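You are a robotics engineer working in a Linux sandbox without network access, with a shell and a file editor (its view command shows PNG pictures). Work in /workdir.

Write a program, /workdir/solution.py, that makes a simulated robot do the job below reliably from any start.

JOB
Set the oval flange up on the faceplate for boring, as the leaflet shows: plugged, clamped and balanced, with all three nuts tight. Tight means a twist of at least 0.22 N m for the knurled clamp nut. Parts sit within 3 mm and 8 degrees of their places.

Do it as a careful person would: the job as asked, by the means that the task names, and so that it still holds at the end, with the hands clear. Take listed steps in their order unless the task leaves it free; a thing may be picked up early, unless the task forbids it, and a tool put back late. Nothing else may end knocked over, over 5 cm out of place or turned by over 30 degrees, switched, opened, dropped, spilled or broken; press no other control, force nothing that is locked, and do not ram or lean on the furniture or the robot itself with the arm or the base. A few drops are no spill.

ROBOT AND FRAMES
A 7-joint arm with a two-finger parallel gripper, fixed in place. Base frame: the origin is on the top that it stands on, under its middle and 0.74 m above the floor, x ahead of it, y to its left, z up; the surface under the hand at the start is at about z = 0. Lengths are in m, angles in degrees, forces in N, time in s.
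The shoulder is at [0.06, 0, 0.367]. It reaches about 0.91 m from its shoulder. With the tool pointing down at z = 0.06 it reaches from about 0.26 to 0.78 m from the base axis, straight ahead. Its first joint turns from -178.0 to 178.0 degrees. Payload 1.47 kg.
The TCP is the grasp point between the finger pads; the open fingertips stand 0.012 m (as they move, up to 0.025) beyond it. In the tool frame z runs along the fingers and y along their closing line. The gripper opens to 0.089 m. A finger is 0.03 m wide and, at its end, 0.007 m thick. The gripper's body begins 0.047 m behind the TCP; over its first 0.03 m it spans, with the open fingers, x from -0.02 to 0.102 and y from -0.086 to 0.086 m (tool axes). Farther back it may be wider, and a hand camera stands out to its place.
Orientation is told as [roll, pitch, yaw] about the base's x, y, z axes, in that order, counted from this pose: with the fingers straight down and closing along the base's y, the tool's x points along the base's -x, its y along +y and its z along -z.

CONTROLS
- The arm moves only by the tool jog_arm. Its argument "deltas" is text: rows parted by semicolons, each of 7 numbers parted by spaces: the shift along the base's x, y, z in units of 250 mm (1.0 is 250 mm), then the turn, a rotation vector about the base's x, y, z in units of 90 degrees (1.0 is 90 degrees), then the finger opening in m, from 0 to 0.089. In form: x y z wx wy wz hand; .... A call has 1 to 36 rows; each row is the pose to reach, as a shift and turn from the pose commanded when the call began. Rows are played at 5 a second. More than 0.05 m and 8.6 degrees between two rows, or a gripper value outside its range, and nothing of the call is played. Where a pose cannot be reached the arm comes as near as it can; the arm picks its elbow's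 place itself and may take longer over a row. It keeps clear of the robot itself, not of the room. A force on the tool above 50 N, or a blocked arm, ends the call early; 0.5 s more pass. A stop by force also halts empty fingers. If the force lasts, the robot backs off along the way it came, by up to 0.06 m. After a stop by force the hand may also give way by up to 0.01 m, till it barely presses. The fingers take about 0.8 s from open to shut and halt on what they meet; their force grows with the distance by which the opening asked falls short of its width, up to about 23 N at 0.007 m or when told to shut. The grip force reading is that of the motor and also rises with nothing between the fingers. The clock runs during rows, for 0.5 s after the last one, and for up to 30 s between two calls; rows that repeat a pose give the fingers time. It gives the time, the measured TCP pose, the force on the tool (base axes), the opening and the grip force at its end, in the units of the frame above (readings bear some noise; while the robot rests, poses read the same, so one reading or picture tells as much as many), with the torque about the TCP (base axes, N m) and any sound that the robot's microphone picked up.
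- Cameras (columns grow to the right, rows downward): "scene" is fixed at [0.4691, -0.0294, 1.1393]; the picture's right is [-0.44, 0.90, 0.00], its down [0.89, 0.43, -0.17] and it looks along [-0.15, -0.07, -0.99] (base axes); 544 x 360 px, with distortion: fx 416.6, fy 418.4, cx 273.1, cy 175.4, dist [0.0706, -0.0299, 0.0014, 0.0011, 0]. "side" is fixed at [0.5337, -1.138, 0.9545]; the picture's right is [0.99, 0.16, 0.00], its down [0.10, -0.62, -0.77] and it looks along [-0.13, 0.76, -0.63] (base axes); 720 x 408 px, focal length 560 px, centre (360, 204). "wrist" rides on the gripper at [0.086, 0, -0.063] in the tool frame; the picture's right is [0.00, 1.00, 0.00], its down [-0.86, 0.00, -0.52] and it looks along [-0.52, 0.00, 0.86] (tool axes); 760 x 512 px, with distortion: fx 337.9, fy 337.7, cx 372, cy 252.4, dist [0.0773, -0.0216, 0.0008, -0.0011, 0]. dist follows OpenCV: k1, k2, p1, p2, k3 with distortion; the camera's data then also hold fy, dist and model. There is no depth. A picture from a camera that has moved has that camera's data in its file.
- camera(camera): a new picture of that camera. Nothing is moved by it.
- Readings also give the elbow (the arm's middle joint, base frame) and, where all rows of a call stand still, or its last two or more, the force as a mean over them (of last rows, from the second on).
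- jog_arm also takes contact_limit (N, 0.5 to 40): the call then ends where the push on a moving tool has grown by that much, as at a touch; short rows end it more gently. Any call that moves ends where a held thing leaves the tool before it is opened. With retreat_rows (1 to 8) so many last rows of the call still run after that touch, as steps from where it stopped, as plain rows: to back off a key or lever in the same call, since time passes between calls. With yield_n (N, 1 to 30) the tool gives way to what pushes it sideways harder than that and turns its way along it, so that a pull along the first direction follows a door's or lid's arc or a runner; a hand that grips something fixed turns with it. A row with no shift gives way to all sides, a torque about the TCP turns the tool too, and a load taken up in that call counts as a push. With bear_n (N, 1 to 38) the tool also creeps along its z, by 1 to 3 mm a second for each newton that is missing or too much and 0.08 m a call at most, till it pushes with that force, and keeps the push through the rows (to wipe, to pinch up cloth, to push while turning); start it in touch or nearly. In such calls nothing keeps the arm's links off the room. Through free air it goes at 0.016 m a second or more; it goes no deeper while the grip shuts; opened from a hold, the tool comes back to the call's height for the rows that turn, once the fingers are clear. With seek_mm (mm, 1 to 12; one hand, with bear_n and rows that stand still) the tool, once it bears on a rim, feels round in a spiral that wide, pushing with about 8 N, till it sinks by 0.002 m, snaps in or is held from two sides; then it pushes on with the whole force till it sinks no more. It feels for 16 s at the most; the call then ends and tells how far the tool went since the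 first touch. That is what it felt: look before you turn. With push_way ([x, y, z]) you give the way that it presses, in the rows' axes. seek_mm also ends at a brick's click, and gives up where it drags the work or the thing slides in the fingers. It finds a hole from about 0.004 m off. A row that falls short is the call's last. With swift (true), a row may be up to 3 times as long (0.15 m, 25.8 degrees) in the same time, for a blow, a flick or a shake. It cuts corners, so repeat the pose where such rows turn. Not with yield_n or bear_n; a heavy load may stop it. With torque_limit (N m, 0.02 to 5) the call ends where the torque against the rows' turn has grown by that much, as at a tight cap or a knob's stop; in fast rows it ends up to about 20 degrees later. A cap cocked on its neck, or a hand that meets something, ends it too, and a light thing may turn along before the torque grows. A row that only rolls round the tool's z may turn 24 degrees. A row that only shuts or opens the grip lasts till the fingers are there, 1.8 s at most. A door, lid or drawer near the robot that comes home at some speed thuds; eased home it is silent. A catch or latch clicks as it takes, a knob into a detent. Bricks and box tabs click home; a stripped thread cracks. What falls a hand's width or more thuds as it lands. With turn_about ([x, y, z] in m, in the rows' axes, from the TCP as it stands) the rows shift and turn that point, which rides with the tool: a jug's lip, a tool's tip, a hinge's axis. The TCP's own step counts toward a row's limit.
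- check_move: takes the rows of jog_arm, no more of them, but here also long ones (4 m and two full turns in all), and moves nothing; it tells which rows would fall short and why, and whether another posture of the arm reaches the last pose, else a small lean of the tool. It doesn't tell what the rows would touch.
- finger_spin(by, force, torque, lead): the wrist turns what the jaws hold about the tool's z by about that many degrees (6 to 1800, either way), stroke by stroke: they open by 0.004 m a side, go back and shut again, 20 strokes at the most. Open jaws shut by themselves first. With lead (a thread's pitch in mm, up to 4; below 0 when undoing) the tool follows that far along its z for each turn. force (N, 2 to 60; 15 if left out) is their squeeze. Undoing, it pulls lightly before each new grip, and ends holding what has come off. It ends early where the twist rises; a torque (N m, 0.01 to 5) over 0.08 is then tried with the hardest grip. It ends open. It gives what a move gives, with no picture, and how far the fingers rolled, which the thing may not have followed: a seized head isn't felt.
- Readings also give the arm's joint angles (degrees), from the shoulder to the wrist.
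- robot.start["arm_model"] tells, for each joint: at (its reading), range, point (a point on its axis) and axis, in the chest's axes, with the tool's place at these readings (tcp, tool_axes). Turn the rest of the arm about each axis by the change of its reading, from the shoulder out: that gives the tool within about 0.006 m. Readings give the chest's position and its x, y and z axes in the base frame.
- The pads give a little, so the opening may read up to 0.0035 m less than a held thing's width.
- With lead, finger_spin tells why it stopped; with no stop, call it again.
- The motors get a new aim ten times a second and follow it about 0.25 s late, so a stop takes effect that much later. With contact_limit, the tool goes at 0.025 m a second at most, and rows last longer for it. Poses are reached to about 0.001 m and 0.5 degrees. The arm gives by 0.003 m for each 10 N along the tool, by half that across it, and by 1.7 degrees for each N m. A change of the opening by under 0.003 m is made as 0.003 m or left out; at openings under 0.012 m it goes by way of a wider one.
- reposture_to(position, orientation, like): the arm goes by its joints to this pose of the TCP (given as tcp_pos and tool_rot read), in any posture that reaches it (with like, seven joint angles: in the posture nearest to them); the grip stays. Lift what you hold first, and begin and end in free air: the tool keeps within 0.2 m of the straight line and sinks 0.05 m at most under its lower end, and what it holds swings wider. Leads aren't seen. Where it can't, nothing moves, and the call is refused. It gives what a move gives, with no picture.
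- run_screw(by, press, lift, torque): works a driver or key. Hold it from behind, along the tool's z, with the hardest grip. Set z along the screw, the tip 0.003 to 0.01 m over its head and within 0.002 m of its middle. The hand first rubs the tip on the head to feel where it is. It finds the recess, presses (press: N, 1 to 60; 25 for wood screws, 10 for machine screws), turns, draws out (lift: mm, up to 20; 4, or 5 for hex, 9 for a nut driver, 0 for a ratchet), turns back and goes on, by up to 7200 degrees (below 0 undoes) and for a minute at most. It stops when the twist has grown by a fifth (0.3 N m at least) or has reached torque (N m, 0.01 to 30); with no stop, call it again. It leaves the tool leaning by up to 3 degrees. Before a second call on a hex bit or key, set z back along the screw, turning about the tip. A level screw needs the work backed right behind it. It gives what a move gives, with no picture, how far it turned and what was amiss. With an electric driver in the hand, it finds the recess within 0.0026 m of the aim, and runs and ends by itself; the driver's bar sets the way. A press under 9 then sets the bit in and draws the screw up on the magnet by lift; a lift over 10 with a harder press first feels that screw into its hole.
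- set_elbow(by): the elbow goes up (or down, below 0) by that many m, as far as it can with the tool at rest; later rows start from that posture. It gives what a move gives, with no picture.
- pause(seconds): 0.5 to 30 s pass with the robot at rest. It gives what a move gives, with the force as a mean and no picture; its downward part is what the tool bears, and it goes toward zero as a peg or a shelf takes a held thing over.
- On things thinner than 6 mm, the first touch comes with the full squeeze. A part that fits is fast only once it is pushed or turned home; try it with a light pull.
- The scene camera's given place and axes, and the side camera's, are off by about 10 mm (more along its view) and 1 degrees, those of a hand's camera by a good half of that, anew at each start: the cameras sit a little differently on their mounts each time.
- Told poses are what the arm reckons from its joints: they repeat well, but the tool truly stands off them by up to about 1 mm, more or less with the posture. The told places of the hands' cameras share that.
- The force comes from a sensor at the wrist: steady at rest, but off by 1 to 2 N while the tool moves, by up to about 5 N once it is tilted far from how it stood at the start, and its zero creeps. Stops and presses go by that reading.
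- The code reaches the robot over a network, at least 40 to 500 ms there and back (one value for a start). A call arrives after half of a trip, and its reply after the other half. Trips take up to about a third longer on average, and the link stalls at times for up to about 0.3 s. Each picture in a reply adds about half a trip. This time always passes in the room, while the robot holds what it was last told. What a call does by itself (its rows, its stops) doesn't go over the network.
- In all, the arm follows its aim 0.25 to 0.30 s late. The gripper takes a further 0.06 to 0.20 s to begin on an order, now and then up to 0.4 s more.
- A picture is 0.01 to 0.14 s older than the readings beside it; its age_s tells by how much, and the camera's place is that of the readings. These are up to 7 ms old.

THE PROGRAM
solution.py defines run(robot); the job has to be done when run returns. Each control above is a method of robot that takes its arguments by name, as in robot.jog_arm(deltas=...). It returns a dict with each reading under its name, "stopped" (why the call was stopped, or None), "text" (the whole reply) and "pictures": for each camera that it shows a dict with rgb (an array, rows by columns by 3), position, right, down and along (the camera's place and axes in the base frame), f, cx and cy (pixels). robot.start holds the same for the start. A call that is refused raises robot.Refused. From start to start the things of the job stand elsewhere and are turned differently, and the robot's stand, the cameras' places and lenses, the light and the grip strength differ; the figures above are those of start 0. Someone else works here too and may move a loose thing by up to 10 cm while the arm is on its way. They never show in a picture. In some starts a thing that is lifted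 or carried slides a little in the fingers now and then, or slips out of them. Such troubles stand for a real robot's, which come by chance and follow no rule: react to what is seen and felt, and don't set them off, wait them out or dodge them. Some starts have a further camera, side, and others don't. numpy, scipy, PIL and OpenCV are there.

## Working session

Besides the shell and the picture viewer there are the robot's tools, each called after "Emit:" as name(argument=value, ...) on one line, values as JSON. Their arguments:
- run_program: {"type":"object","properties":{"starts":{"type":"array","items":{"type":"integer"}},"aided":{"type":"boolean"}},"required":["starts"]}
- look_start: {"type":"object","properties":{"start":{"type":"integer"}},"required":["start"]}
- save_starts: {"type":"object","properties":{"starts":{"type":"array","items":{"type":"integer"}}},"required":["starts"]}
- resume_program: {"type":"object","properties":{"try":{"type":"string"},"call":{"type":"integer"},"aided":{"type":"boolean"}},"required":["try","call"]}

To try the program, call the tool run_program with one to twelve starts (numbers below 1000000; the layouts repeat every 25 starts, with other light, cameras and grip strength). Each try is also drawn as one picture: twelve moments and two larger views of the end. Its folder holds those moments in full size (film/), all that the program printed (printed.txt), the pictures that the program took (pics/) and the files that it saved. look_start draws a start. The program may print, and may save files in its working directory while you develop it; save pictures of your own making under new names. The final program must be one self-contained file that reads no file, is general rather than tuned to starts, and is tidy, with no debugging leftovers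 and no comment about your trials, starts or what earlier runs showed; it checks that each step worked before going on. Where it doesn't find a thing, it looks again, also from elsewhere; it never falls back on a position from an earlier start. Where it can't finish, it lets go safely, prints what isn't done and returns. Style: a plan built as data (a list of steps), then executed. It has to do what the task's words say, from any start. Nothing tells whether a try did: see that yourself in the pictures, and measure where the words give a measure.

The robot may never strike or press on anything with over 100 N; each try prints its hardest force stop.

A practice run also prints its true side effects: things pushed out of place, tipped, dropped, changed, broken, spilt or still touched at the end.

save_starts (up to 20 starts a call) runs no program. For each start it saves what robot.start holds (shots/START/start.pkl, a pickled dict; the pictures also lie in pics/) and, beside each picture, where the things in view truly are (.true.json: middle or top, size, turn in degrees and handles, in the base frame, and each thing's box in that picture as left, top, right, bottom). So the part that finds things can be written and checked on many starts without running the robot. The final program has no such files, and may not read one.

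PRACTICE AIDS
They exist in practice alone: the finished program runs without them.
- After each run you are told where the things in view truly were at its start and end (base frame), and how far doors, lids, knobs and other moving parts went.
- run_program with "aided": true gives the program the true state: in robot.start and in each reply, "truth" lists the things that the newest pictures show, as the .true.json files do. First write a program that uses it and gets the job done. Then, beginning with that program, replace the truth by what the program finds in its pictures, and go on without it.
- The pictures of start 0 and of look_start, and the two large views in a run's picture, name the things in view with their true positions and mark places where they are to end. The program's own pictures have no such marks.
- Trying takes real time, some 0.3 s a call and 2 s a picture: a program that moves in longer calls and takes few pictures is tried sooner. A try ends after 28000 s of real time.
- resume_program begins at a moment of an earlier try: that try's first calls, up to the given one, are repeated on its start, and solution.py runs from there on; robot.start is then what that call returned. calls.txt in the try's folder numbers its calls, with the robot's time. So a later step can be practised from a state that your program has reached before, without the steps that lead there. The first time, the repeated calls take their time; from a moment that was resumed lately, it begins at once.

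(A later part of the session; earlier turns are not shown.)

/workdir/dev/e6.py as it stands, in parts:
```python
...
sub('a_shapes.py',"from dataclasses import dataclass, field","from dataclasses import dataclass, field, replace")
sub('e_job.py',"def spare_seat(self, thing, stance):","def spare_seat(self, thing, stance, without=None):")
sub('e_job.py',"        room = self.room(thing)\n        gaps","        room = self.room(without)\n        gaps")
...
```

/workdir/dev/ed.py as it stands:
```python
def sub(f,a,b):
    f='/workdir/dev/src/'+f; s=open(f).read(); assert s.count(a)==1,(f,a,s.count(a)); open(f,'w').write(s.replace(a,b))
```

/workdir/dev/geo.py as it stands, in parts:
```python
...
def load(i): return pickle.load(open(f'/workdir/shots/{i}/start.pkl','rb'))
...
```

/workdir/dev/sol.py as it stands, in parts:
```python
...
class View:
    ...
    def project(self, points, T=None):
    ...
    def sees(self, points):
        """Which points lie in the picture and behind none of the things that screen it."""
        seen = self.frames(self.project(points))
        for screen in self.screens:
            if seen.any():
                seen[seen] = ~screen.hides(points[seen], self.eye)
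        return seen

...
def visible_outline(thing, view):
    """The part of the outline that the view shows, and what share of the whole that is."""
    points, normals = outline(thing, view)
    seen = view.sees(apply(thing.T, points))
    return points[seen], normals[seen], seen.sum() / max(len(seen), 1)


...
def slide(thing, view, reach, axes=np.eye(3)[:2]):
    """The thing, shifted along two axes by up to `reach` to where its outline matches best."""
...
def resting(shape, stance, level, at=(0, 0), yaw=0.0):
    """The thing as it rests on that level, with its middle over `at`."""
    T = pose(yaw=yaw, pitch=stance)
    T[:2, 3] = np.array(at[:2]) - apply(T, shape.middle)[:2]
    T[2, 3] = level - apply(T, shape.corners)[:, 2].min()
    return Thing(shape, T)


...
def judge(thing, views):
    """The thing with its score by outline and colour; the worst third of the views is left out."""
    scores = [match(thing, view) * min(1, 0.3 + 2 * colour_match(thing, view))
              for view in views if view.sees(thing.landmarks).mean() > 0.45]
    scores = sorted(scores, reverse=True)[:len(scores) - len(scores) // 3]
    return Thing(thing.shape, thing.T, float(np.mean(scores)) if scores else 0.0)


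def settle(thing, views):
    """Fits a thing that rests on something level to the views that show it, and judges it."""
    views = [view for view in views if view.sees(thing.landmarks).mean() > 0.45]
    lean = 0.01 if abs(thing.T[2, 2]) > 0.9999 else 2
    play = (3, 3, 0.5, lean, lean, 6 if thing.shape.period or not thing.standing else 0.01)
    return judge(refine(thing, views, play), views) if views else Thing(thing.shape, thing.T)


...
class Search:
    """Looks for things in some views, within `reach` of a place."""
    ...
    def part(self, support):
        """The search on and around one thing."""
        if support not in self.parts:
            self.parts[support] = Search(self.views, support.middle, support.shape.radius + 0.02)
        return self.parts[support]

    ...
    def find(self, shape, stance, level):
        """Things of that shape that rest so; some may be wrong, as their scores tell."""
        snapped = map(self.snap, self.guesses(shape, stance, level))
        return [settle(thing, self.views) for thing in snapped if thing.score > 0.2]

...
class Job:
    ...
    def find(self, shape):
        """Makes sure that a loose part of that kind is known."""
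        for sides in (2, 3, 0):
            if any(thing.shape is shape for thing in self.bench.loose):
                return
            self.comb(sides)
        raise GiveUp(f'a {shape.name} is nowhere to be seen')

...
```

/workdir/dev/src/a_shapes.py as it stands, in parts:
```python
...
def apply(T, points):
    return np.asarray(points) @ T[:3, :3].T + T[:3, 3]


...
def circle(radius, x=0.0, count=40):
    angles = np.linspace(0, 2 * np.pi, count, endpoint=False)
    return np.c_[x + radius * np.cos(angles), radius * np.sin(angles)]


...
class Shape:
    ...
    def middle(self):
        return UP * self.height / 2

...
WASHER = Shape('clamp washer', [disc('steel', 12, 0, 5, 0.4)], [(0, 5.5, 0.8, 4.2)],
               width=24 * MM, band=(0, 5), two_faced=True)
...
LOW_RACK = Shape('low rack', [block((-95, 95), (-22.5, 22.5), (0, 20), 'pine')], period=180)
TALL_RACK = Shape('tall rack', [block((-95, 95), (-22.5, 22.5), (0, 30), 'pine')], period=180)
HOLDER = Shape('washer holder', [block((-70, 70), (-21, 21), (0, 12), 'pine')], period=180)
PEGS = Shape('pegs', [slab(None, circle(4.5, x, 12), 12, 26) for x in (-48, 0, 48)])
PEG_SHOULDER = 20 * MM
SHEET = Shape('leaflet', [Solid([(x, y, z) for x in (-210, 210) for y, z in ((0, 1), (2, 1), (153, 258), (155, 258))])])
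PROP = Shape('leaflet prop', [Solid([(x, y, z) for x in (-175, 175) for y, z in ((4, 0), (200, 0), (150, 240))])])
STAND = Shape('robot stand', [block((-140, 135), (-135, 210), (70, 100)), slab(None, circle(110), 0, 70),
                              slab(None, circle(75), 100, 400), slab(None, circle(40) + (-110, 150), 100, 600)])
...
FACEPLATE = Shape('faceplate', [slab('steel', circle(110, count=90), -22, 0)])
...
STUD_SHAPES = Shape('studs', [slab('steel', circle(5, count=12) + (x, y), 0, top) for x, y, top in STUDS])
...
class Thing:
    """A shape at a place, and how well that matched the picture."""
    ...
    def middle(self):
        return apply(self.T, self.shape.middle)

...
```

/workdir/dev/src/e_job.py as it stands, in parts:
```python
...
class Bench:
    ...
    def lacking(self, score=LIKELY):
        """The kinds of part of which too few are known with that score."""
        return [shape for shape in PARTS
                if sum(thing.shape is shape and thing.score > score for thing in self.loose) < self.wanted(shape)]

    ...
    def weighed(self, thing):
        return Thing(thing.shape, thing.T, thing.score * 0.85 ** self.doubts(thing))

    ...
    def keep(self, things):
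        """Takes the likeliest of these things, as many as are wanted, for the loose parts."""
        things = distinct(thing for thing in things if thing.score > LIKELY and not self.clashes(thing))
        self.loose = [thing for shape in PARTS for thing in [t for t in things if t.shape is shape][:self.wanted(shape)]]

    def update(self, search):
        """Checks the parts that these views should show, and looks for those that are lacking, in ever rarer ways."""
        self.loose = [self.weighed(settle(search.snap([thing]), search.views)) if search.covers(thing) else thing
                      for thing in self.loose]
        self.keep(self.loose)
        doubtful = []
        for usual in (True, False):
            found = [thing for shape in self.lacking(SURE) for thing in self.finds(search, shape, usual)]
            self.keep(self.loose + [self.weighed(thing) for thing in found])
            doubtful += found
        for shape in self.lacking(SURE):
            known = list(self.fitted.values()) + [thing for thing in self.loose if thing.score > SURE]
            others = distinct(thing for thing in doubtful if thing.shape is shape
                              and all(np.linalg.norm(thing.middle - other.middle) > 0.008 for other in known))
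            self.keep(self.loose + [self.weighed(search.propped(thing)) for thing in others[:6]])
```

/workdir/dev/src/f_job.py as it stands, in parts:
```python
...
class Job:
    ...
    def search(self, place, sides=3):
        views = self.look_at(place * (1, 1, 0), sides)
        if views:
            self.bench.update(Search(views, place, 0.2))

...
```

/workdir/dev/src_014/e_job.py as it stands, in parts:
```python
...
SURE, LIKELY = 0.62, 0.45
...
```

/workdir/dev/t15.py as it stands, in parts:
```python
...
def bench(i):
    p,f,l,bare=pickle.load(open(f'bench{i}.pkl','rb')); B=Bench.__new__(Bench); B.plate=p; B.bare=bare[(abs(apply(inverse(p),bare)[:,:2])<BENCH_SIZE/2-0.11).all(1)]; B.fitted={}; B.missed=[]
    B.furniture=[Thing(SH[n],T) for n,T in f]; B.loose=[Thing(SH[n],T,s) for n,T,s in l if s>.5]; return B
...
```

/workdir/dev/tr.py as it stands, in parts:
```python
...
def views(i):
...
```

```bash
cd /workdir/dev; cat src/f_job.py; cat drop.py; cat wrap.py
```

```text
# Survey poses as (turn from the faceplate about the shoulder, reach, pitch); views of the faceplate as
# (twist, distance, pitch); and places around the faceplate to look at when a part is still missing.
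SURVEY = ((75, 0.36, 5), (42, 0.5, 25), (5, 0.54, 25), (-32, 0.54, 25), (-35, 0.36, 0), (22, 0.36, 0))
GAZES = ((180, 0.27, 22), (60, 0.25, 0), (180, 0.2, -8), (300, 0.25, 0))
NOOKS = ((-0.42, 0.26), (-0.24, 0.26), (-0.38, 0.02), (-0.22, -0.16), (-0.08, 0.13), (0.04, -0.19), (0.28, -0.14),
         (0.16, 0.08), (0.34, 0.22))
HIGH = 0.34
TRIES = 16
TWIST, TIGHT = 0.35, 0.26


class Job:
    """Carries out the steps of the plan."""

    def __init__(self, robot):
        self.robot = robot
        self.arm = Arm(robot)
        self.bench = None
        self.held = self.grasped = None
        self.shunned = []
        self.tight = False

    # -------------------------------------------------------- moving and looking

    def sweep(self, goal):
        """Goes round the shoulder to a pose high above the bench."""
        ends = [(azimuth(aim.at), apart(aim.at, SHOULDER), aim.at[2], aim.yaw, aim.pitch) for aim in (self.arm.aim, goal)]
        way = np.linspace(*ends, int(abs(ends[1][0] - ends[0][0]) / 10) + 2)[1:]
        self.arm.follow([overhead(turn, reach, z, yaw, pitch) for turn, reach, z, yaw, pitch in way], 0.0)

    def travel(self, goal, opening=None, beyond=()):
        """Goes to a pose by a clear way, if the arm can follow that and the poses beyond; tells whether it went."""
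        for _ in range(2):
            way = self.bench.room().route(self.arm.aim, goal, max(opening or 0, self.arm.width), self.held)
            if way and not self.arm.falls_short(way + list(beyond)):
                self.go(way, opening)
                return True
            if way is None or not self.arm.contorted:
                break
            self.straighten()
        return False

    def go(self, way, opening=None, **options):
        arrived = self.arm.follow(way, opening, **options)
        self.mind_hold()
        if not arrived:
            raise Trouble('the arm stopped on its way')

    def mind_hold(self):
        if self.held and not self.arm.holds(self.held.shape):
            name, self.held = self.held.shape.name, None
            raise Trouble(f'the {name} has left the fingers', lost=self.arm.aim.at)

    def look(self):
        view = self.arm.look()
        view.screens += self.bench.fixed
        return view

    def look_at(self, place, sides):
        """Views of a place from that many sides."""
        views = []
        for aim in self.bench.room().vantages(place, sides):
            with suppress(Trouble):
                if self.travel(aim, 0.0):
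                    views.append(self.look())
        return views

    def back_off(self):
        """Draws the hand out of whatever it is among."""
        aim = self.arm.aim
        if aim.at[2] < 0.17:
            self.arm.follow([aim.shifted(UP * 0.05) if self.held else aim.backed(0.06)], contact_limit=15)

    def straighten(self):
        """Gives the arm its plain posture, high above the bench."""
        for pitch in (0, 40):
            aim, turn = self.arm.aim, azimuth(self.bench.plate[:3, 3])
            goal = overhead(turn, 0.42, HIGH, turn + 180, pitch)
            self.arm.follow(self.bench.room().route(aim, goal, self.arm.width, self.held) or [aim.backed(0.08)])
            if self.arm.aim.at[2] > HIGH - 0.05 and self.arm.straighten(goal):
                break
        self.mind_hold()

    # -------------------------------------------------------- surveying

    def spot_faceplate(self):
        """The faceplate's rough pose, from the first pictures or else from further ones."""
        best = (0, None)
        for picture in self.robot.start['pictures'].values():
            if best[0] < 0.7:
                best = max(best, spot_faceplate(View(picture)), key=lambda spot: spot[0])
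        for turn in (-15, -55, 25):
            if best[0] < 0.7:
                self.sweep(overhead(turn, 0.4, HIGH, turn + 180, 10))
                views = (self.arm.look(), View(self.robot.camera(camera='scene')['pictures']['scene']))
                best = max(best, *map(spot_faceplate, views), key=lambda spot: spot[0])
        if best[0] < 0.55:
            raise GiveUp('the faceplate is nowhere to be seen')
        return best[1]

    def survey(self):
        """Calibrates the hand camera on the faceplate, and charts the bench."""
        arm = self.arm
        arm.follow([Aim(np.r_[arm.aim.at[:2], max(HIGH, arm.aim.at[2])], arm.aim.yaw)], 0.0)
        arm.straighten(Aim(arm.aim.at, azimuth(arm.aim.at) + 180))
        rough, views, calibration = self.spot_faceplate(), [], None
        for skew in (0, 12, -12):
            way = azimuth(rough[:3, 3]) + skew
            aims = [overhead(way + turn, reach, HIGH, way + turn + 180, pitch) for turn, reach, pitch in SURVEY]
            for aim in aims + [gaze(rough[:3, 3], distance, way + twist, pitch) for twist, distance, pitch in GAZES]:
                self.sweep(aim)
                views.append(arm.look())
            calibration = calibrate(views, rough)
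            if calibration:
                break
            self.sweep(aims[-1])
        else:
            raise GiveUp('the marks on the faceplate cannot be made out')
        arm.trim, plate = calibration
        ring = apply(plate, at_height(circle(0.07), MM))
        for view in views:
            view.T = view.told @ arm.trim
        arm.neutral = np.median(np.vstack([view.sample(view.chroma, view.project(ring))[view.sees(ring)] for view in views]), 0)
        for view in views:
            view.neutral = arm.neutral
        self.bench = Bench(plate, views)
        self.comb(2)

    def comb(self, sides):
        """Looks into all corners of the bench, as long as a part is lacking."""
        for nook in sorted(apply(self.bench.plate, at_height(np.array(NOOKS), -FACE_HEIGHT)), key=azimuth, reverse=True):
            if self.bench.lacking():
                self.search(nook, sides)

    def search(self, place, sides=3):
        views = self.look_at(place * (1, 1, 0), sides)
        if views:
            self.bench.update(Search(views, place, 0.2))

    # -------------------------------------------------------- taking a part

    def choose(self, step):
        """The best grasp of a part for this step; if none suits its seat, one from which it can be put down better."""
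        bench, best, limit = self.bench, None, 34
        parts = [thing for thing in bench.loose if thing.shape is step.shape]
        for extra, part, taken, stance in handlings([part for part in parts if bench.on_faceplate(part)] or parts):
            if limit < extra + 2:
                break
            seat = bench.seat(step) if stance is None else bench.spare_seat(taken, stance, part)
            grasp = plan_grasp(bench.room(part), taken, seat, limit - extra, self.shunned)
            if grasp:
                best, limit = replace(grasp, part=part), grasp.cost + extra - 2
        return best

    def approach(self, step):
        """Brings the open hand over a part for this step, by a way that the arm can follow."""
        for _ in range(12):
            grasp = self.choose(step)
            if grasp is None:
                break
            self.shunned.append(grasp.aim)
            if self.travel(grasp.aim.backed(APPROACH), grasp.opening, [grasp.hover, grasp.aim] + grasp.way_out):
                self.go([grasp.hover])
                return grasp
        self.shunned = []
        places = [thing.middle for thing in self.bench.loose if thing.shape is step.shape]
        raise Trouble(f'no {step.shape.name} can be reached', lost=places[0] if places else None)

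    def recognise(self, thing):
        """The thing as a close view shows it, whichever end is up; None if it is not there.

        If it was missed here before and then found again, the hand's shadow is taken to hide it.
        """
        view = self.look()
        view.screens += [other for other in self.bench.loose if other is not thing]
        seen = settle(slide(thing, view, 0.005), [view])
        if thing.standing and not (thing.shape.two_faced or thing.shape.period):
            other = resting(thing.shape, UPTURNED * thing.upright, thing.skin[:, 2].min(), thing.middle)
            other = settle(slide(other, view, 0.008), [view])
            seen = other if other.score > max(seen.score + 0.1, SURE) else seen
        return seen if seen.score > LIKELY else thing if self.bench.doubts(thing) else None

    def fetch(self, step):
        arm, bench = self.arm, self.bench
        grasp = self.approach(step)
        part, shape = grasp.part, grasp.thing.shape
        seen = self.recognise(part)
        bench.loose.remove(part)
        if seen is None:
            bench.missed.append(part)
            self.shunned.pop()
            raise Trouble(f'the {shape.name} is not where it was', lost=part.middle)
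        if seen.upright != part.upright or apart(seen.middle, part.middle) > 4 * MM:
            bench.loose.append(seen)
            self.shunned.pop()
            raise Trouble(f'the {shape.name} does not lie as it seemed to')
        axis = 0 if seen.standing else 2
        turn = wrap(heading(seen.T[:3, axis]) - heading(part.T[:3, axis])) * bool(part.shape.period or axis)
        move = pose(seen.middle * (1, 1, 0), turn) @ pose(part.middle * (-1, -1, 0))
        aim, *way = (Aim.of(move @ aim.T, aim.yaw) for aim in [grasp.aim] + grasp.way_out)
        arm.follow([aim.backed(0.035), aim], contact_limit=5)
        if np.linalg.norm(arm.aim.at - aim.at) < 2.5 * MM:
            arm.grip(0.0)
            if shape is not part.shape:
                shape.width = max(arm.width, 0.012)
        if not arm.holds(shape) or arm.opening > 0:
            arm.grip(grasp.opening)
            bench.missed.append(seen)
            raise Trouble(f'the fingers missed the {shape.name}', lost=seen.middle)
        self.held = self.grasped = in_hand(Thing(shape, move @ grasp.thing.T), arm.aim)
        self.shunned = []
        self.go(way, step=0.02)

    # -------------------------------------------------------- putting it in place

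    def measure_hold(self, view):
        """Sees how the part sits in the fingers: as it was grasped, slid down, tilted, or pushed any way.

        One view tells little of distance and tilt, so a simpler account stands unless another is clearly better.
        """
        aim, thing = self.arm.aim, carried(self.grasped, self.arm.aim)
        level = pose(thing.band_middle, aim.yaw)
        ahead, aside = level[:3, :2].T
        tilted = [Thing(thing.shape, level @ pose(pitch=tilt) @ inverse(level) @ thing.T) for tilt in range(-40, 41, 8)]
        best = refine(thing, [view], (0.7, 0.8, 1.5, 0.3, 1, 1.5), level)
        for guesses, axis, shift, tilt, doubt in (([thing], UP, 0.2, 1, 0.02), (tilted, UP, 0.3, 3, 0.13), (tilted, ahead, 1, 3, 0.13)):
            guesses = best_first(slide(guess, view, 0.006, np.array([axis, aside * 0.15])) for guess in guesses)
            other = max((refine(guess, [view], (shift, 0.8, 1.5, 0.3, tilt, 1.5), level) for guess in guesses[:3]), key=score_of)
            best = other if other.score > best.score + doubt else best
        if best.score > 0.35:
            self.held = in_hand(best, aim)

    def line_up(self, seat):
        """Brings the held part over the seat.

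        Gives the tool's pose with the part seated and how far above that it lets go; None if the hold does not suit.
        """
        arm, room, shunned = self.arm, self.bench.room(), []
        for _ in range(6):
            _, aim, drop = placing(room, seat, self.held, arm.aim.yaw, shunned)
            if aim is None:
                break
            if not self.travel(aim.shifted(seat.hover), beyond=[aim, aim.backed(0.06)]):
                shunned.append(aim)
                continue
            view = self.look()
            self.measure_hold(view)
            better = min(seat.poses(self.held), key=aim.turn_from, default=None)
            if better and better.turn_from(aim) < 3 and np.linalg.norm(better.at - aim.at) < 3 * MM:
                view.screens.append(carried(self.held, arm.aim))
                plate, count = locate_faceplate(view, self.bench.plate)
                shift = apply(plate @ inverse(self.bench.plate), seat.thing.middle) - seat.thing.middle
                trusted = count > 70 and np.linalg.norm(shift) < 2.5 * MM and not seat.on_bench
                return better.shifted(shift * (1, 1, 0) * trusted), drop
        return None

    def lower(self, aim, drop, force):
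        """Lowers the held part until it is down or pushes with that force; tells how far above its seat it is."""
        arm = self.arm
        above = aim.shifted(UP * (arm.aim.at[2] - aim.at[2]))
        arm.follow([above, aim.shifted(UP * (drop or -2 * MM))], contact_limit=force)
        self.mind_hold()
        return arm.aim.at[2] - aim.at[2]

    def feel_in(self, aim):
        """Feels for the hole with a light push, and eases off; tells how far above its seat the part is."""
        arm = self.arm
        arm.jog([arm.aim] * 4, bear_n=5, seek_mm=3, push_way=[0, 0, -1])
        arm.jog([arm.aim] * 4, yield_n=2)
        self.mind_hold()
        return arm.aim.at[2] - aim.at[2]

    def let_go(self):
        shape, self.held = self.held.shape, None
        self.arm.grip(shape.width + RELEASE)
        self.arm.follow([self.arm.aim.backed(0.06)], contact_limit=15)

    def put_down(self):
        """Puts the held part on a free spot of the bench, upright if the hold allows, and sees how it rests."""
        for stance in (UPRIGHT, LYING, TOPPLING):
            seat = self.bench.spare_seat(carried(self.held, self.arm.aim), stance)
            lined_up = self.line_up(seat)
            if lined_up:
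                self.lower(*lined_up, 4)
                self.let_go()
                self.search(seat.thing.middle)
                return
        raise Trouble('the part cannot be put down')

    def screw_down(self):
        """Turns the nut down its stud; tells whether the twist rose enough."""
        for _ in range(6):
            self.arm.spin(by=1800, lead=1.5, torque=TWIST)
            why = self.arm.reading['stopped'] or ''
            slipped_at = re.search(r'at about ([\d.]+) N m', why)
            if 'rose to the torque' in why or slipped_at and float(slipped_at[1]) > TIGHT:
                return True
            if 'nothing' in why:
                break
        return False

    def is_over(self, seat):
        """Whether the held part is still seen level and in line with its seat."""
        self.measure_hold(self.look())
        thing = carried(self.held, self.arm.aim)
        return thing.standing and apart(thing.middle, seat.thing.middle) < 3.5 * MM

    def fit(self, step):
        """Puts the held part on its seat; tells whether it has been let go there."""
        seat = self.bench.seat(step)
        lined_up = self.line_up(seat) if self.held.shape is step.shape else None
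        if lined_up is None:
            self.put_down()
            return False
        aim, drop = lined_up
        entered = seat.slides - 0.5 * MM if step.shape is NUT else max(seat.slides - 5 * MM, 3 * MM)
        left = self.lower(aim, drop, 6)
        if left > (entered if step.shape is NUT else drop + 2 * MM):
            left = self.lower(aim, drop, 14)
        if left > entered and seat.slides:
            left = self.feel_in(aim)
        if left > entered or left > drop + 2 * MM and not self.is_over(seat):
            raise Trouble(f'the {step.shape.name} does not go in')
        self.tight = step.shape is NUT and self.screw_down()
        self.let_go()
        return True

    def check(self, step):
        """Enters the step as done if its part is seen on the seat, and a nut came tight; else looks for the part."""
        thing = self.bench.seat(step).thing

        def sits(seen, least):
            off = np.linalg.norm(seen.landmarks - thing.landmarks, axis=1).max()
            return seen.score > least and off < 2.5 * MM and (step.shape is not NUT or self.tight)

        views = [self.look()]
        seen = inspect(thing, views)
        if not sits(seen, SURE):
            views = self.look_at(thing.middle, 3) or views
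            seen = inspect(thing, views)
        if sits(seen, LIKELY):
            self.bench.fitted[step] = thing
        elif seen.score > SURE:
            self.bench.loose.append(seen)
        else:
            self.bench.update(Search(views, thing.middle, 0.2))
        return step in self.bench.fitted

    # -------------------------------------------------------- steps

    def recover(self, step, trouble):
        """Gets clear after a trouble, and looks for the part if it is lost."""
        self.back_off()
        self.mind_hold()
        if trouble.lost is None:
            self.straighten()
        elif apart(trouble.lost, self.bench.seat(step).thing.middle) < 0.04:
            self.check(step)
        else:
            self.search(trouble.lost)
        for turn in range(0, 360, 90):
            if trouble.lost is not None and step.shape in self.bench.lacking(SURE):
                self.search(trouble.lost + 0.16 * towards(azimuth(trouble.lost) + turn), 2)

    def find(self, shape):
        """Makes sure that a loose part of that kind is known."""
        for sides in (2, 3, 0):
            if any(thing.shape is shape for thing in self.bench.loose):
                return
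            self.comb(sides)
        raise GiveUp(f'a {shape.name} is nowhere to be seen')

    def do(self, step):
        """Fetches the step's part, fits it and checks it, and tries again where that fails."""
        trouble, self.tight = None, False
        for _ in range(TRIES):
            try:
                if trouble:
                    self.recover(step, trouble)
                    trouble = None
                if self.held is None and step not in self.bench.fitted:
                    self.find(step.shape)
                    self.fetch(step)
                if self.held and self.fit(step) and not self.check(step):
                    raise Trouble(f'the {step.shape.name} does not sit right', lost=self.bench.seat(step).thing.middle)
            except Trouble as new:
                print(f'{step.what}: {new}')
                trouble = new
            if step in self.bench.fitted:
                return
        raise GiveUp(f'the {step.what} cannot be fitted')

    def finish(self):
        """Puts down whatever is in the hand, and takes the hand clear."""
        if self.held:
            with suppress(Trouble):
                self.back_off()
                self.put_down()
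        if self.held:
            self.arm.follow([self.arm.aim.shifted(-UP * self.arm.aim.at[2])], contact_limit=4)
            self.let_go()
        aim = self.arm.aim
        self.arm.follow([Aim(np.r_[aim.at[:2], max(aim.at[2], 0.25)], aim.yaw, aim.pitch)])


def run(robot):
    job = Job(robot)
    try:
        job.survey()
        for step in PLAN:
            job.do(step)
    except (GiveUp, robot.Refused) as reason:
        print(f'Stopped: {reason}')
    job.finish()
    undone = [step.what for step in PLAN if not job.bench or step not in job.bench.fitted]
    print('Not done: ' + ', '.join(undone) if undone else 'The flange is set up, and all three nuts are tight.')
# ---- stress test: lets parts fall on purpose
_DROP = 0.33
_rng = None
_dropped = set()
def _drop_now(job):
    log('FORCED DROP', job.held.shape.name, job.arm.aim.at * 1000)
    job.arm.jog([job.arm.aim] * 2, job.held.shape.width + 0.005); job.arm.grip(0.0); job.mind_hold()
_fetch = Job.fetch
def _fetch2(self, step):
    global _rng
    _rng = _rng or random.Random(int(np.asarray(self.robot.start['pictures']['wrist']['rgb']).sum()))
    _fetch(self, step)
    if step not in _dropped:
        _dropped.add(step)
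        if _rng.random() < _DROP:
            if _rng.random() < 0.25:
                seat = self.bench.seat(step); _, aim, _ = placing(self.bench.room(), seat, self.held, self.arm.aim.yaw)
                way = aim and self.bench.room().route(self.arm.aim, aim.shifted(seat.hover), self.arm.width, self.held)
                if way: self.go(way[:_rng.randint(1, len(way))])
            _drop_now(self)
Job.fetch = _fetch2
def _d(x):
    if isinstance(x, Aim): return 'Aim(%s y%.0f tw%.0f p%.1f)' % (_f(x.at * 1000), x.yaw, x.twist, x.pitch)
    if isinstance(x, Thing): return '%s(%s z%s y%.0f s%.2f)' % (x.shape.name.split()[-1], _f(x.middle * 1000), np.round(x.T[:3, 2], 2).tolist(), heading(x.T[:3, 0]), x.score)
    if isinstance(x, Grasp): return 'Grasp(%.1f %s %s o%.0f)' % (x.cost, _d(x.thing), _d(x.aim), x.opening * 1000)
    if isinstance(x, Step): return x.what
    if isinstance(x, Seat): return 'seat' + ('B' if x.on_bench else '')
    if isinstance(x, (float, np.floating)): return '%.1fmm' % (x * 1000)
    if isinstance(x, np.ndarray): return _f(x * 1000)
    if isinstance(x, (View, list, Search)): return ''
    if isinstance(x, tuple): return ' '.join(map(_d, x))
    if isinstance(x, Shape): return x.name
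    return str(x)
def _wrap(cls, name, after=None):
    f = getattr(cls, name)
    def g(self, *a):
        t0 = time.process_time()
        try: r = f(self, *a)
        except Exception as e:
            log('!', name, *map(_d, a), type(e).__name__, e); raise
        log('>', name, *map(_d, a), '=', _d(r), after(self, *a) if after else '', 'cpu%.0f' % (time.process_time() - t0) if time.process_time() - t0 > 2 else '')
        return r
    setattr(cls, name, g)
for _n in ('choose', 'recognise', 'line_up', 'lower', 'feel_in', 'put_down', 'screw_down', 'recover', 'do', 'comb', 'search', 'survey'):
    _wrap(Job, _n)
_wrap(Job, 'fetch', lambda s, *a: _d(s.held))
_wrap(Job, 'measure_hold', lambda s, *a: _d(s.held))
_wrap(Job, 'check'); _wrap(Job, 'is_over')
_inspect = inspect
def inspect(thing, views):
    r = _inspect(thing, views); log('> inspect', len(views), 'off', (r.middle - thing.middle) * 1000, 'tilt%.0f' % np.degrees(np.arccos(min(r.T[2, 2], 1))), 's%.2f' % r.score); return r
import fcntl, random
_survey_cal = calibrate
_lock = []
def calibrate(*a):
    if not _lock:
        _lock.append(open('/tmp/heavy%d.lock' % random.SystemRandom().randrange(3), 'w')); fcntl.flock(_lock[0], fcntl.LOCK_EX)
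    return _survey_cal(*a)
_comb = Job.comb
def _comb2(self, sides):
    if _lock and not _lock[0].closed: _lock[0].close()
    return _comb(self, sides)
Job.comb = _comb2
_wrap(Bench, 'update', lambda s, *a: ' '.join('%s%.0f%s' % (t.shape.name.split()[-1][:3], t.score * 100, '' if t.upright else '*') for t in s.loose) + ' lacking ' + str([x.name for x in s.lacking()]))
_run = run
def run(robot):
    spy = Spy(robot)
    try: _run(spy)
    except Exception:
        log(traceback.format_exc()); print('CRASH', traceback.format_exc()[-300:])
    import resource
    log('END real', time.time() - spy.t0, 'cpu', time.process_time(), 'rss', resource.getrusage(0).ru_maxrss // 1000, spy.real)
_ST = []
def _dump(job, tag):
    b = job.bench; pk = lambda t: (t.shape.name, t.T, t.score)
    _ST.append(dict(tag=tag, pic=job.robot.pic, T=job.arm.T, yaw=job.arm.aim.yaw, width=job.arm.width, held=job.held and pk(job.held), trim=job.arm.trim, neutral=job.arm.neutral, plate=b.plate,
        bare=b.bare, furniture=[pk(t) for t in b.furniture], loose=[pk(t) for t in b.loose], fitted=[PLAN.index(s) for s in b.fitted]))
    pickle.dump(_ST, open('states.pkl', 'wb'))
_look = Job.look
def _look2(self):
    v = _look(self); _dump(self, 'look'); return v
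Job.look = _look2
```

```bash
cd /workdir/dev; cat t13.py; cat rv.py; cat build.sh; cat dbg.py; cat lg.sh
```

```text
from tr import *
import time,sys
for i in map(int,sys.argv[1:]):
    V=views(i); t0=time.time(); B=Bench(CAL[i][1],V); T=truth(i); C=B.loose
    print(i,'t',round(time.time()-t0),[(f.shape.name[:4],round(f.score,2)) for f in B.furniture[5:] if f.score],len(C),len(B.bare),' | '.join(s.name.split()[-1][:4]+' '+' '.join('%d%s'%(100*c.score,'' if s is NUT or any(x is s and np.linalg.norm(t['centre']-c.middle)<.005 for x,t in T) else '?') for c in C if c.shape is s) for s in PARTS),
    'missed',[(s.name,t['centre'],[(c.middle.round(3),c.T[2,2].round(2)) for c in C if c.shape is s and apart(t['centre'],c.middle)<.05]) for s,t in T if not any(c.shape is s and apart(t['centre'],c.middle)<.004 for c in C)])
    pickle.dump((B.plate,[(t.shape.name,t.T) for t in B.furniture],[(t.shape.name,t.T,t.score) for t in B.loose],B.bare),open(f'bench{i%25}.pkl','wb'))
from t15 import *
import re,os
def load_run(run):
    """views by pic number (1-based, as in log), trim, plate"""
    P=geo.pics(run)[1:]; f=f'/tmp/cal_{run}.pkl'
    if not os.path.exists(f):
        V=[View(p) for p in P[:10]]
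        for v in V: v.screens=[Thing(finger_shape(0),v.told@inverse(MOUNT0))]
        rough=spot_faceplate(V[6])[1]; pickle.dump(calibrate(V,rough),open(f,'wb'))
    trim,plate=pickle.load(open(f,'rb'))
    W={};w=0
    for l in open(f'/workdir/runs/{run}/log.txt'):
        m=re.search(r' w([\d.]+) q',l)
        if m: w=float(m.group(1))/1000
        m=re.search(r'# \d+ pic (\d+)',l)
        if m: W[int(m.group(1))]=w
    ring=apply(plate,at_height(circle(0.07),MM)); V=[View(p,trim) for p in P[6:10]]
    neutral=np.median(np.vstack([v.sample(v.chroma,v.project(ring))[v.sees(ring)] for v in V]),0)
    def view(k):
        v=View(P[k-1],trim,neutral); v.screens=[Thing(finger_shape(W[k]),v.told@inverse(MOUNT0)),Thing(FACEPLATE,plate),Thing(STUD_SHAPES,plate)]; return v
    return view,plate
def crop(v,things,r=70,k=3,gain=1.5,at=None):
    c=v.project(things[0].middle if at is None else at); x0,y0=int(c[0]-r),int(c[1]-r); pad=np.pad(v.rgb,((400,400),(400,400),(0,0)))
    im=cv2.resize(np.clip(pad[y0+400:y0+400+2*r,x0+400:x0+400+2*r]*gain,0,255).astype(np.uint8),None,fx=k,fy=k,interpolation=cv2.INTER_CUBIC)
    for t,col in zip(things,((0,255,0),(255,0,255),(0,255,255))):
        pts,_,_=visible_outline(t,v)
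        for u in (v.project(apply(t.T,pts))-(x0,y0)+.5)*k: cv2.circle(im,tuple(int(x) for x in u),1,col,-1)
    return im
#!/bin/bash
cd /workdir/dev; cat src/*.py > sol.py
if [ -n "$1" ]; then cat sol.py "$@" > ../solution.py; else cp sol.py ../solution.py; fi


# ---- debug
import pickle, os, time, traceback
_LOG = open('log.txt', 'w')
def _f(x):
    if isinstance(x, (float, np.floating)): return '%.2f' % x if abs(x) > 0.1 else '%.3f' % x
    if isinstance(x, np.ndarray): return '[' + ' '.join('%.1f' % v for v in x.ravel()) + ']'
    return str(x)
def log(*a): print(*map(_f, a), file=_LOG, flush=True)
class Spy:
    def __init__(s, r): s.r = r; s.start = r.start; s.Refused = r.Refused; s.n = 0; s.pic = 0; s.real = {}; s.t0 = time.time()
    def __getattr__(s, name):
        def call(**k):
            t0 = time.time()
            try: out = getattr(s.r, name)(**k)
            except Exception as e: log('  #', s.n, name, 'REFUSED', e); raise
            s.n += 1; s.real[name] = s.real.get(name, 0) + time.time() - t0
            opt = {a: b for a, b in k.items() if a not in ('deltas', 'position', 'orientation', 'like', 'camera')}
            if name == 'camera': s.pic += 1; log('  #', s.n, 'pic', s.pic)
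            elif name == 'check_move': log('  #', s.n, name, out['text'][:150])
            else:
                head = ' | '.join(l for l in out['text'].split('\n') if l.split(':')[0] not in ('time_s', 'tcp_pos', 'tool_rot', 'ft_force', 'torque', 'grip_width', 'gripper_force', 'joint angles', 'elbow', 'chest position', 'chest axes'))
                log('  #', s.n, name[:3], k.get('deltas', '').count(';') + 1, opt or '', 't%.0f' % out['time_s'], np.array(out['tcp_pos']) * 1000, 'F', np.array(out['ft_force']), 'w%.1f' % (out['grip_width'] * 1000), 'q', *['%.0f' % q for q in out['joint angles']], 'Tz%.2f' % out['torque'][2], head)
            return out
        return call
#!/bin/bash
# lg.sh run from to : compact log lines
sed -n "$2,$3p" /workdir/runs/$1/log.txt | sed -E "s/ \| stops so far: [^|]*//; s/stops so far: [^|]*//; s/mean force: [^|]*//; s/ Tz-?0\.0[0-9]//; s/\{'contact_limit': ([0-9]+)\}/cl\1/; s/check_move every row.*/chk ok/I; s/(\| )?joints allow[^]]*]//; s/the force on the tool changed by as much as was asked.*/touch/; s/  +/ /g" | cut -c1-${4:-230}
```

```bash
cd /workdir/dev; cat tr.py; ./build.sh dbg.py wrap.py; (/usr/bin/time -v python3 t13.py 25 26 27 28 29 30 > o1.txt 2>&1 &) ; python3 t13.py 31 32 33 34 35 36 > o2.txt 2>&1; sleep 20; cut -c1-420 o1.txt | grep -v '^\s' ; grep Maximum o1.txt; cut -c1-420 o2.txt
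```

```text
import pickle,json
from sol import *
import geo
np.set_printoptions(suppress=True,precision=2,linewidth=200)
CAL=pickle.load(open('cals.pkl','rb'))
def shape_of(n):
    for s in PARTS:
        if s.name in n or (s is STRAP and 'strap' in n): return s
    if 'nut' in n: return NUT
def truth(i):
    out=[]
    for cam in ('scene','side','wrist'):
      for k in (i%25,i%25+25,i%25+50):
        try: L=json.load(open(f'/workdir/shots/{k}/pics/000_{cam}.true.json'))['things']
        except FileNotFoundError: continue
        for t in L:
            s=shape_of(t['name'])
            if s and not any(apart(t['centre'],o[1]['centre'])<0.004 for o in out): out.append((s,t))
    return out
def views(i):
    V=[View(p,CAL[i][0]) for p in geo.pics(f'007_start{i}')[1:]]
    for v in V:
        tool=v.told@inverse(MOUNT0); v.screens=[Thing(finger_shape(0),tool)]
    plate=CAL[i][1]; W=[]
    for v in V:
        g=apply(plate,at_height(circle(.07),0)); g=g[v.sees(g+UP*.001)]
        if len(g)>20: W.append(np.median(v.sample(v.chroma,v.project(g)),0))
    for v in V: v.neutral=np.median(W,0)
    return V
MOUNT0=np.eye(4); MOUNT0[:3,:3]=Rotation.from_matrix(np.array([[0,1,0],[-.856,0,-.517],[-.517,0,.856]]).T).as_matrix(); MOUNT0[:3,3]=CAMERA_AT
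bash: line 131: /usr/bin/time: No such file or directory
31 t 24 [('tall', 0.84), ('low ', 0.8), ('wash', 0.73)] 18 801 bush 85 81 | butt 82 80 | flan 83 | plug 80 80 | post 75 72 | clam 89 84 | weig 96 | weig 96 | wash 82 75 | nut 93 92 92 missed [('clamp washer', [0.57, -0.224, 0.023], [(array([ 0.6 , -0.26,  0.02]), np.float64(0.94))])]
32 t 29 [('low ', 0.9), ('tall', 0.88), ('wash', 0.78)] 19 868 bush 87 87 | butt 88 86 | flan 84 | plug 79 76 | post 70 70 | clam 93 92 | weig 96 | weig 96 | wash 81 77 50 | nut 94 93 88 missed []
33 t 27 [('tall', 0.84), ('wash', 0.84), ('low ', 0.78)] 19 881 bush 88 84 | butt 84 82 | flan 83 | plug 84 82 | post 76 72 | clam 94 91 | weig 97 | weig 96 | wash 73 51 51 | nut 93 92 82 missed []
34 t 30 [('low ', 0.9), ('tall', 0.82), ('wash', 0.77)] 19 777 bush 88 84 | butt 83 74 | flan 81 | plug 76 74 | post 79 71 | clam 93 92 | weig 97 | weig 96 | wash 83 81 57 | nut 93 90 90 missed []
35 t 20 [('tall', 0.87), ('low ', 0.82), ('wash', 0.78)] 19 833 bush 80 78 | butt 87 83 | flan 81 | plug 82 81 | post 78 75 | clam 93 91 | weig 96 | weig 96 | wash 73 59 53 | nut 92 90 90 missed []
36 t 18 [('tall', 0.82), ('wash', 0.8), ('low ', 0.75)] 19 839 bush 87 77 | butt 83 82 | flan 77 | plug 82 80 | post 68 68 | clam 91 91 | weig 96 | weig 96 | wash 62? 59? 58 | nut 93 92 90 missed [('clamp washer', [0.7, -0.332, 0.023], [(array([ 0.7 , -0.34,  0.01]), np.float64(1.0)), (array([ 0.67, -0.29,  0.02]), np.float64(-0.03))]), ('clamp washer', [0.73, -0.369, 0.023], [(array([ 0.7 , -0.34,  0.01]), np.float6
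```

```bash
cd /workdir/dev; python3 - <<'E'
from ed import sub
sub('f_job.py','''        """Makes sure that a loose part of that kind is known."""
        for sides in (2, 3, 0):''','''        """Makes sure that a loose part of that kind is known, after a closer look at those that are in doubt."""
        for thing in self.bench.loose[:]:
            if thing.shape is shape and thing.score < SURE and thing in self.bench.loose:
                self.search(thing.middle)
        for sides in (2, 3, 0):''')
sub('e_job.py','''            self.keep(self.loose + [self.weighed(thing) for thing in found])
            doubtful += found''','''            self.keep(self.loose + [self.weighed(thing) for thing in found
                                    if usual or thing.score > SURE or thing.shape in self.lacking()])
            doubtful += found''')
E
./build.sh dbg.py wrap.py; cat >> t13.py <<'E'
import resource; print('rss',resource.getrusage(0).ru_maxrss//1000)
E
(python3 t13.py 25 26 27 28 > o1.txt 2>&1 &) ; python3 t13.py 29 30 31 36 > o2.txt 2>&1; sleep 10; cut -c1-420 o1.txt o2.txt
```

```text
25 t 28 [('tall', 0.82), ('low ', 0.78), ('wash', 0.7)] 18 794 bush 79 74 | butt 81 78 | flan 80 | plug 75 74 | post 68 68 | clam 90 90 | weig 96 | weig 94 | wash 82 74 | nut 91 90 90 missed [('clamp washer', [0.585, -0.246, 0.023], [(array([ 0.62, -0.28,  0.02]), np.float64(0.9))])]
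26 t 21 [('low ', 0.88), ('tall', 0.84), ('wash', 0.8)] 19 761 bush 89 79 | butt 86 82 | flan 85 | plug 78 78 | post 78 75 | clam 91 91 | weig 96 | weig 95 | wash 83 60? 58? | nut 93 89 88 missed [('clamp washer', [0.685, -0.323, 0.023], [(array([ 0.65, -0.29,  0.02]), np.float64(0.98)), (array([ 0.69, -0.33,  0.01]), np.float64(1.0))]), ('clamp washer', [0.724, -0.351, 0.023], [(array([ 0.69, -0.33,  0.01]), np.floa
27 t 20 [('tall', 0.86), ('wash', 0.73), ('low ', 0.64)] 19 740 bush 85 76 | butt 82 79 | flan 82 | plug 83 82 | post 69 68 | clam 93 91 | weig 97 | weig 96 | wash 86 71 70? | nut 93 90 88 missed []
28 t 21 [('low ', 0.91), ('wash', 0.89), ('tall', 0.85)] 19 768 bush 85 85 | butt 84 80 | flan 83 | plug 78 75 | post 68 68 | clam 93 92 | weig 97 | weig 96 | wash 68? 62? 60 | nut 91 91 88 missed [('clamp washer', [0.603, -0.282, 0.023], [(array([ 0.6 , -0.29,  0.01]), np.float64(1.0)), (array([ 0.62, -0.33,  0.02]), np.float64(0.02))])]
rss 463
29 t 52 [('tall', 0.7), ('low ', 0.7), ('wash', 0.62)] 17 754 bush 71 70 | butt 78 67? | flan 77 | plug 77 75 | post 65 61 | clam 90 81 | weig 94 | weig 92 | wash 77 | nut 87 83 82 missed [('rest button', [0.373, 0.281, 0.011], []), ('clamp washer', [0.535, -0.22, 0.023], []), ('clamp washer', [0.58, -0.235, 0.023], [(array([ 0.63, -0.25,  0.02]), np.float64(0.93))])]
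30 t 21 [('wash', 0.85), ('tall', 0.81)] 19 915 bush 85 78 | butt 85 73? | flan 85 | plug 85 81 | post 71 68 | clam 93 93 | weig 97 | weig 96 | wash 76 61? 57 | nut 91 90 81 missed [('rest button', [0.498, -0.036, 0.011], []), ('clamp washer', [0.176, -0.604, 0.023], [(array([ 0.17, -0.56,  0.02]), np.float64(-0.01))])]
31 t 22 [('tall', 0.84), ('low ', 0.8), ('wash', 0.73)] 18 801 bush 85 81 | butt 82 80 | flan 83 | plug 80 80 | post 75 72 | clam 89 84 | weig 96 | weig 96 | wash 82 75 | nut 93 92 92 missed [('clamp washer', [0.57, -0.224, 0.023], [(array([ 0.6 , -0.26,  0.02]), np.float64(0.94))])]
36 t 15 [('tall', 0.82), ('wash', 0.8), ('low ', 0.75)] 19 839 bush 87 77 | butt 83 82 | flan 77 | plug 82 80 | post 68 68 | clam 91 91 | weig 96 | weig 96 | wash 62? 59? 58 | nut 93 92 90 missed [('clamp washer', [0.7, -0.332, 0.023], [(array([ 0.7 , -0.34,  0.01]), np.float64(1.0)), (array([ 0.67, -0.29,  0.02]), np.float64(-0.03))]), ('clamp washer', [0.73, -0.369, 0.023], [(array([ 0.7 , -0.34,  0.01]), np.float6
rss 473
```

```bash
cd /workdir/dev; cat st.py | head -50; cat > t23.py <<'E'
from tr import *
import sys
from PIL import Image
def crop(v,things,r=70,k=3,gain=1.5,at=None):
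    c=v.project(things[0].middle if at is None else at); x0,y0=int(c[0]-r),int(c[1]-r); pad=np.pad(v.rgb,((400,400),(400,400),(0,0)))
    im=cv2.resize(np.clip(pad[y0+400:y0+400+2*r,x0+400:x0+400+2*r]*gain,0,255).astype(np.uint8),None,fx=k,fy=k,interpolation=cv2.INTER_CUBIC)
    for t,col in zip(things,((0,255,0),(255,0,255),(0,255,255))):
        pts,_,_=visible_outline(t,v)
        for u in (v.project(apply(t.T,pts))[::2]-(x0,y0)+.5)*k: cv2.circle(im,tuple(int(x) for x in u),1,col,-1)
    return im
rows=[]
for i in map(int,sys.argv[1:]):
    V=views(i); plate,F,L,_=pickle.load(open(f'bench{i%25}.pkl','rb')); S={s.name:s for s in [FACEPLATE,STUD_SHAPES,STAND,SHEET,PROP,LOW_RACK,TALL_RACK,HOLDER,PEGS]}
    F=[Thing(S[n],T) for n,T in F]; H=[f for f in F if f.shape is HOLDER][0]
    for v in V: v.screens+=[f for f in F if f.shape is not PEGS]
    W=[settle(slide(resting(WASHER,0,PEG_SHOULDER,apply(H.T,(x,0,0))),V[3],0.003),V) for x in (-.048,0,.048)]
    print(i,[(w.middle.round(3).tolist(),round(w.score,2),[round(judge(w,[v]).score,2) for v in V]) for w in W])
    s=Search(V,plate[:3,3],0.62).part(H); print('  found',[(t.middle.round(3).tolist(),round(t.score,2)) for t in s.find(WASHER,0,PEG_SHOULDER)])
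    vs=[v for v in V if v.sees(W[1].landmarks).mean()>.45][:4]
    row=[crop(v,W,55,3,1.0,W[1].middle) for v in vs]; row+=[np.zeros_like(row[0])]*(4-len(row)); rows.append(np.hstack(row))
Image.fromarray(np.vstack(rows)).save('/workdir/pics/m2.png')
E
python3 t23.py 25 26 29
```

```text
"""load states.pkl of a run: view(k) with all screens, job state"""
import pickle, sys, numpy as np, cv2, geo
from sol import *
import sol
SH={v.name:v for v in vars(sol).values() if isinstance(v,Shape)}
def un(t): return Thing(SH[t[0]],t[1],t[2]) if t else None
class Run:
    def __init__(s,run):
        s.run=run; s.S={d['pic']:d for d in pickle.load(open(f'/workdir/runs/{run}/states.pkl','rb'))}; s.P=geo.pics(run)[1:]
    def bench(s,k):
        d=s.S[k]; b=Bench.__new__(Bench); b.plate=d['plate']; b.bare=d['bare']; b.furniture=[un(t) for t in d['furniture']]; b.loose=[un(t) for t in d['loose']]
        b.missed=[]; b.fitted={}
        for i in d['fitted']: b.fitted[PLAN[i]]=b.seat(PLAN[i]).thing
        return b
    def view(s,k):
        d=s.S[k]; v=View(s.P[k-1],d['trim'],d['neutral']); v.screens=[Thing(finger_shape(d['width']),d['T'])]+s.bench(k).fixed; return v
    def aim(s,k): return Aim.of(s.S[k]['T'],s.S[k]['yaw'])
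    def held(s,k): return un(s.S[k]['held'])
def crop(v,things,r=70,k=3,gain=1.5,at=None):
    c=v.project(things[0].middle if at is None else np.array(at)); x0,y0=int(c[0]-r),int(c[1]-r); pad=np.pad(v.rgb,((600,600),(600,600),(0,0)))
    im=cv2.resize(np.clip(pad[y0+600:y0+600+2*r,x0+600:x0+600+2*r].astype(np.float32)*gain,0,255).astype(np.uint8),None,fx=k,fy=k,interpolation=cv2.INTER_CUBIC)
    for t,col in zip(things,((0,255,0),(255,0,255),(0,255,255))):
        pts,_,_=visible_outline(t,v)
        for u in (v.project(apply(t.T,pts))-(x0,y0)+.5)*k: cv2.circle(im,tuple(int(x) for x in u),1,col,-1)
    return im
def show(ims,cols=4,name='m2'):
    h=max(i.shape[0] for i in ims); w=max(i.shape[1] for i in ims); rows=-(-len(ims)//cols)
    out=np.zeros((rows*h,cols*w,3),np.uint8)
    for n,i in enumerate(ims): out[n//cols*h:n//cols*h+i.shape[0],n%cols*w:n%cols*w+i.shape[1]]=i
    cv2.imwrite(f'/workdir/pics/{name}.png',out[...,::-1])
25 [([0.651, -0.316, 0.023], 0.86, [0.0, 0.0, 0.88, 0.85, 0.0, 0.0, 0.0, 0.0, 0.0, 0.74]), ([0.618, -0.281, 0.023], 0.86, [0.0, 0.0, 0.93, 0.86, 0.0, 0.0, 0.0, 0.78, 0.0, 0.77]), ([0.585, -0.247, 0.022], 0.84, [0.0, 0.71, 0.94, 0.84, 0.0, 0.0, 0.0, 0.8, 0.0, 0.78])]
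  found [([0.618, -0.281, 0.023], 0.86), ([0.651, -0.316, 0.023], 0.86), ([0.585, -0.247, 0.022], 0.84)]
26 [([0.723, -0.351, 0.023], 0.83, [0.0, 0.0, 0.82, 0.84, 0.0, 0.0, 0.0, 0.0, 0.0, 0.74]), ([0.684, -0.323, 0.023], 0.87, [0.0, 0.0, 0.89, 0.85, 0.0, 0.0, 0.0, 0.0, 0.0, 0.79]), ([0.645, -0.295, 0.022], 0.87, [0.0, 0.0, 0.92, 0.83, 0.0, 0.0, 0.0, 0.87, 0.0, 0.8])]
  found [([0.684, -0.323, 0.023], 0.87), ([0.645, -0.295, 0.022], 0.87), ([0.723, -0.351, 0.023], 0.83), ([0.766, -0.268, 0.023], 0.39)]
29 [([0.626, -0.251, 0.023], 0.82, [0.0, 0.0, 0.92, 0.8, 0.0, 0.0, 0.0, 0.75, 0.0, 0.67]), ([0.58, -0.236, 0.023], 0.81, [0.0, 0.72, 0.93, 0.8, 0.0, 0.0, 0.0, 0.79, 0.0, 0.72]), ([0.535, -0.221, 0.023], 0.83, [0.55, 0.71, 0.92, 0.82, 0.76, 0.79, 0.86, 0.81, 0.0, 0.74])]
  found [([0.626, -0.251, 0.023], 0.82), ([0.58, -0.236, 0.023], 0.81), ([0.535, -0.221, 0.023], 0.83)]
```

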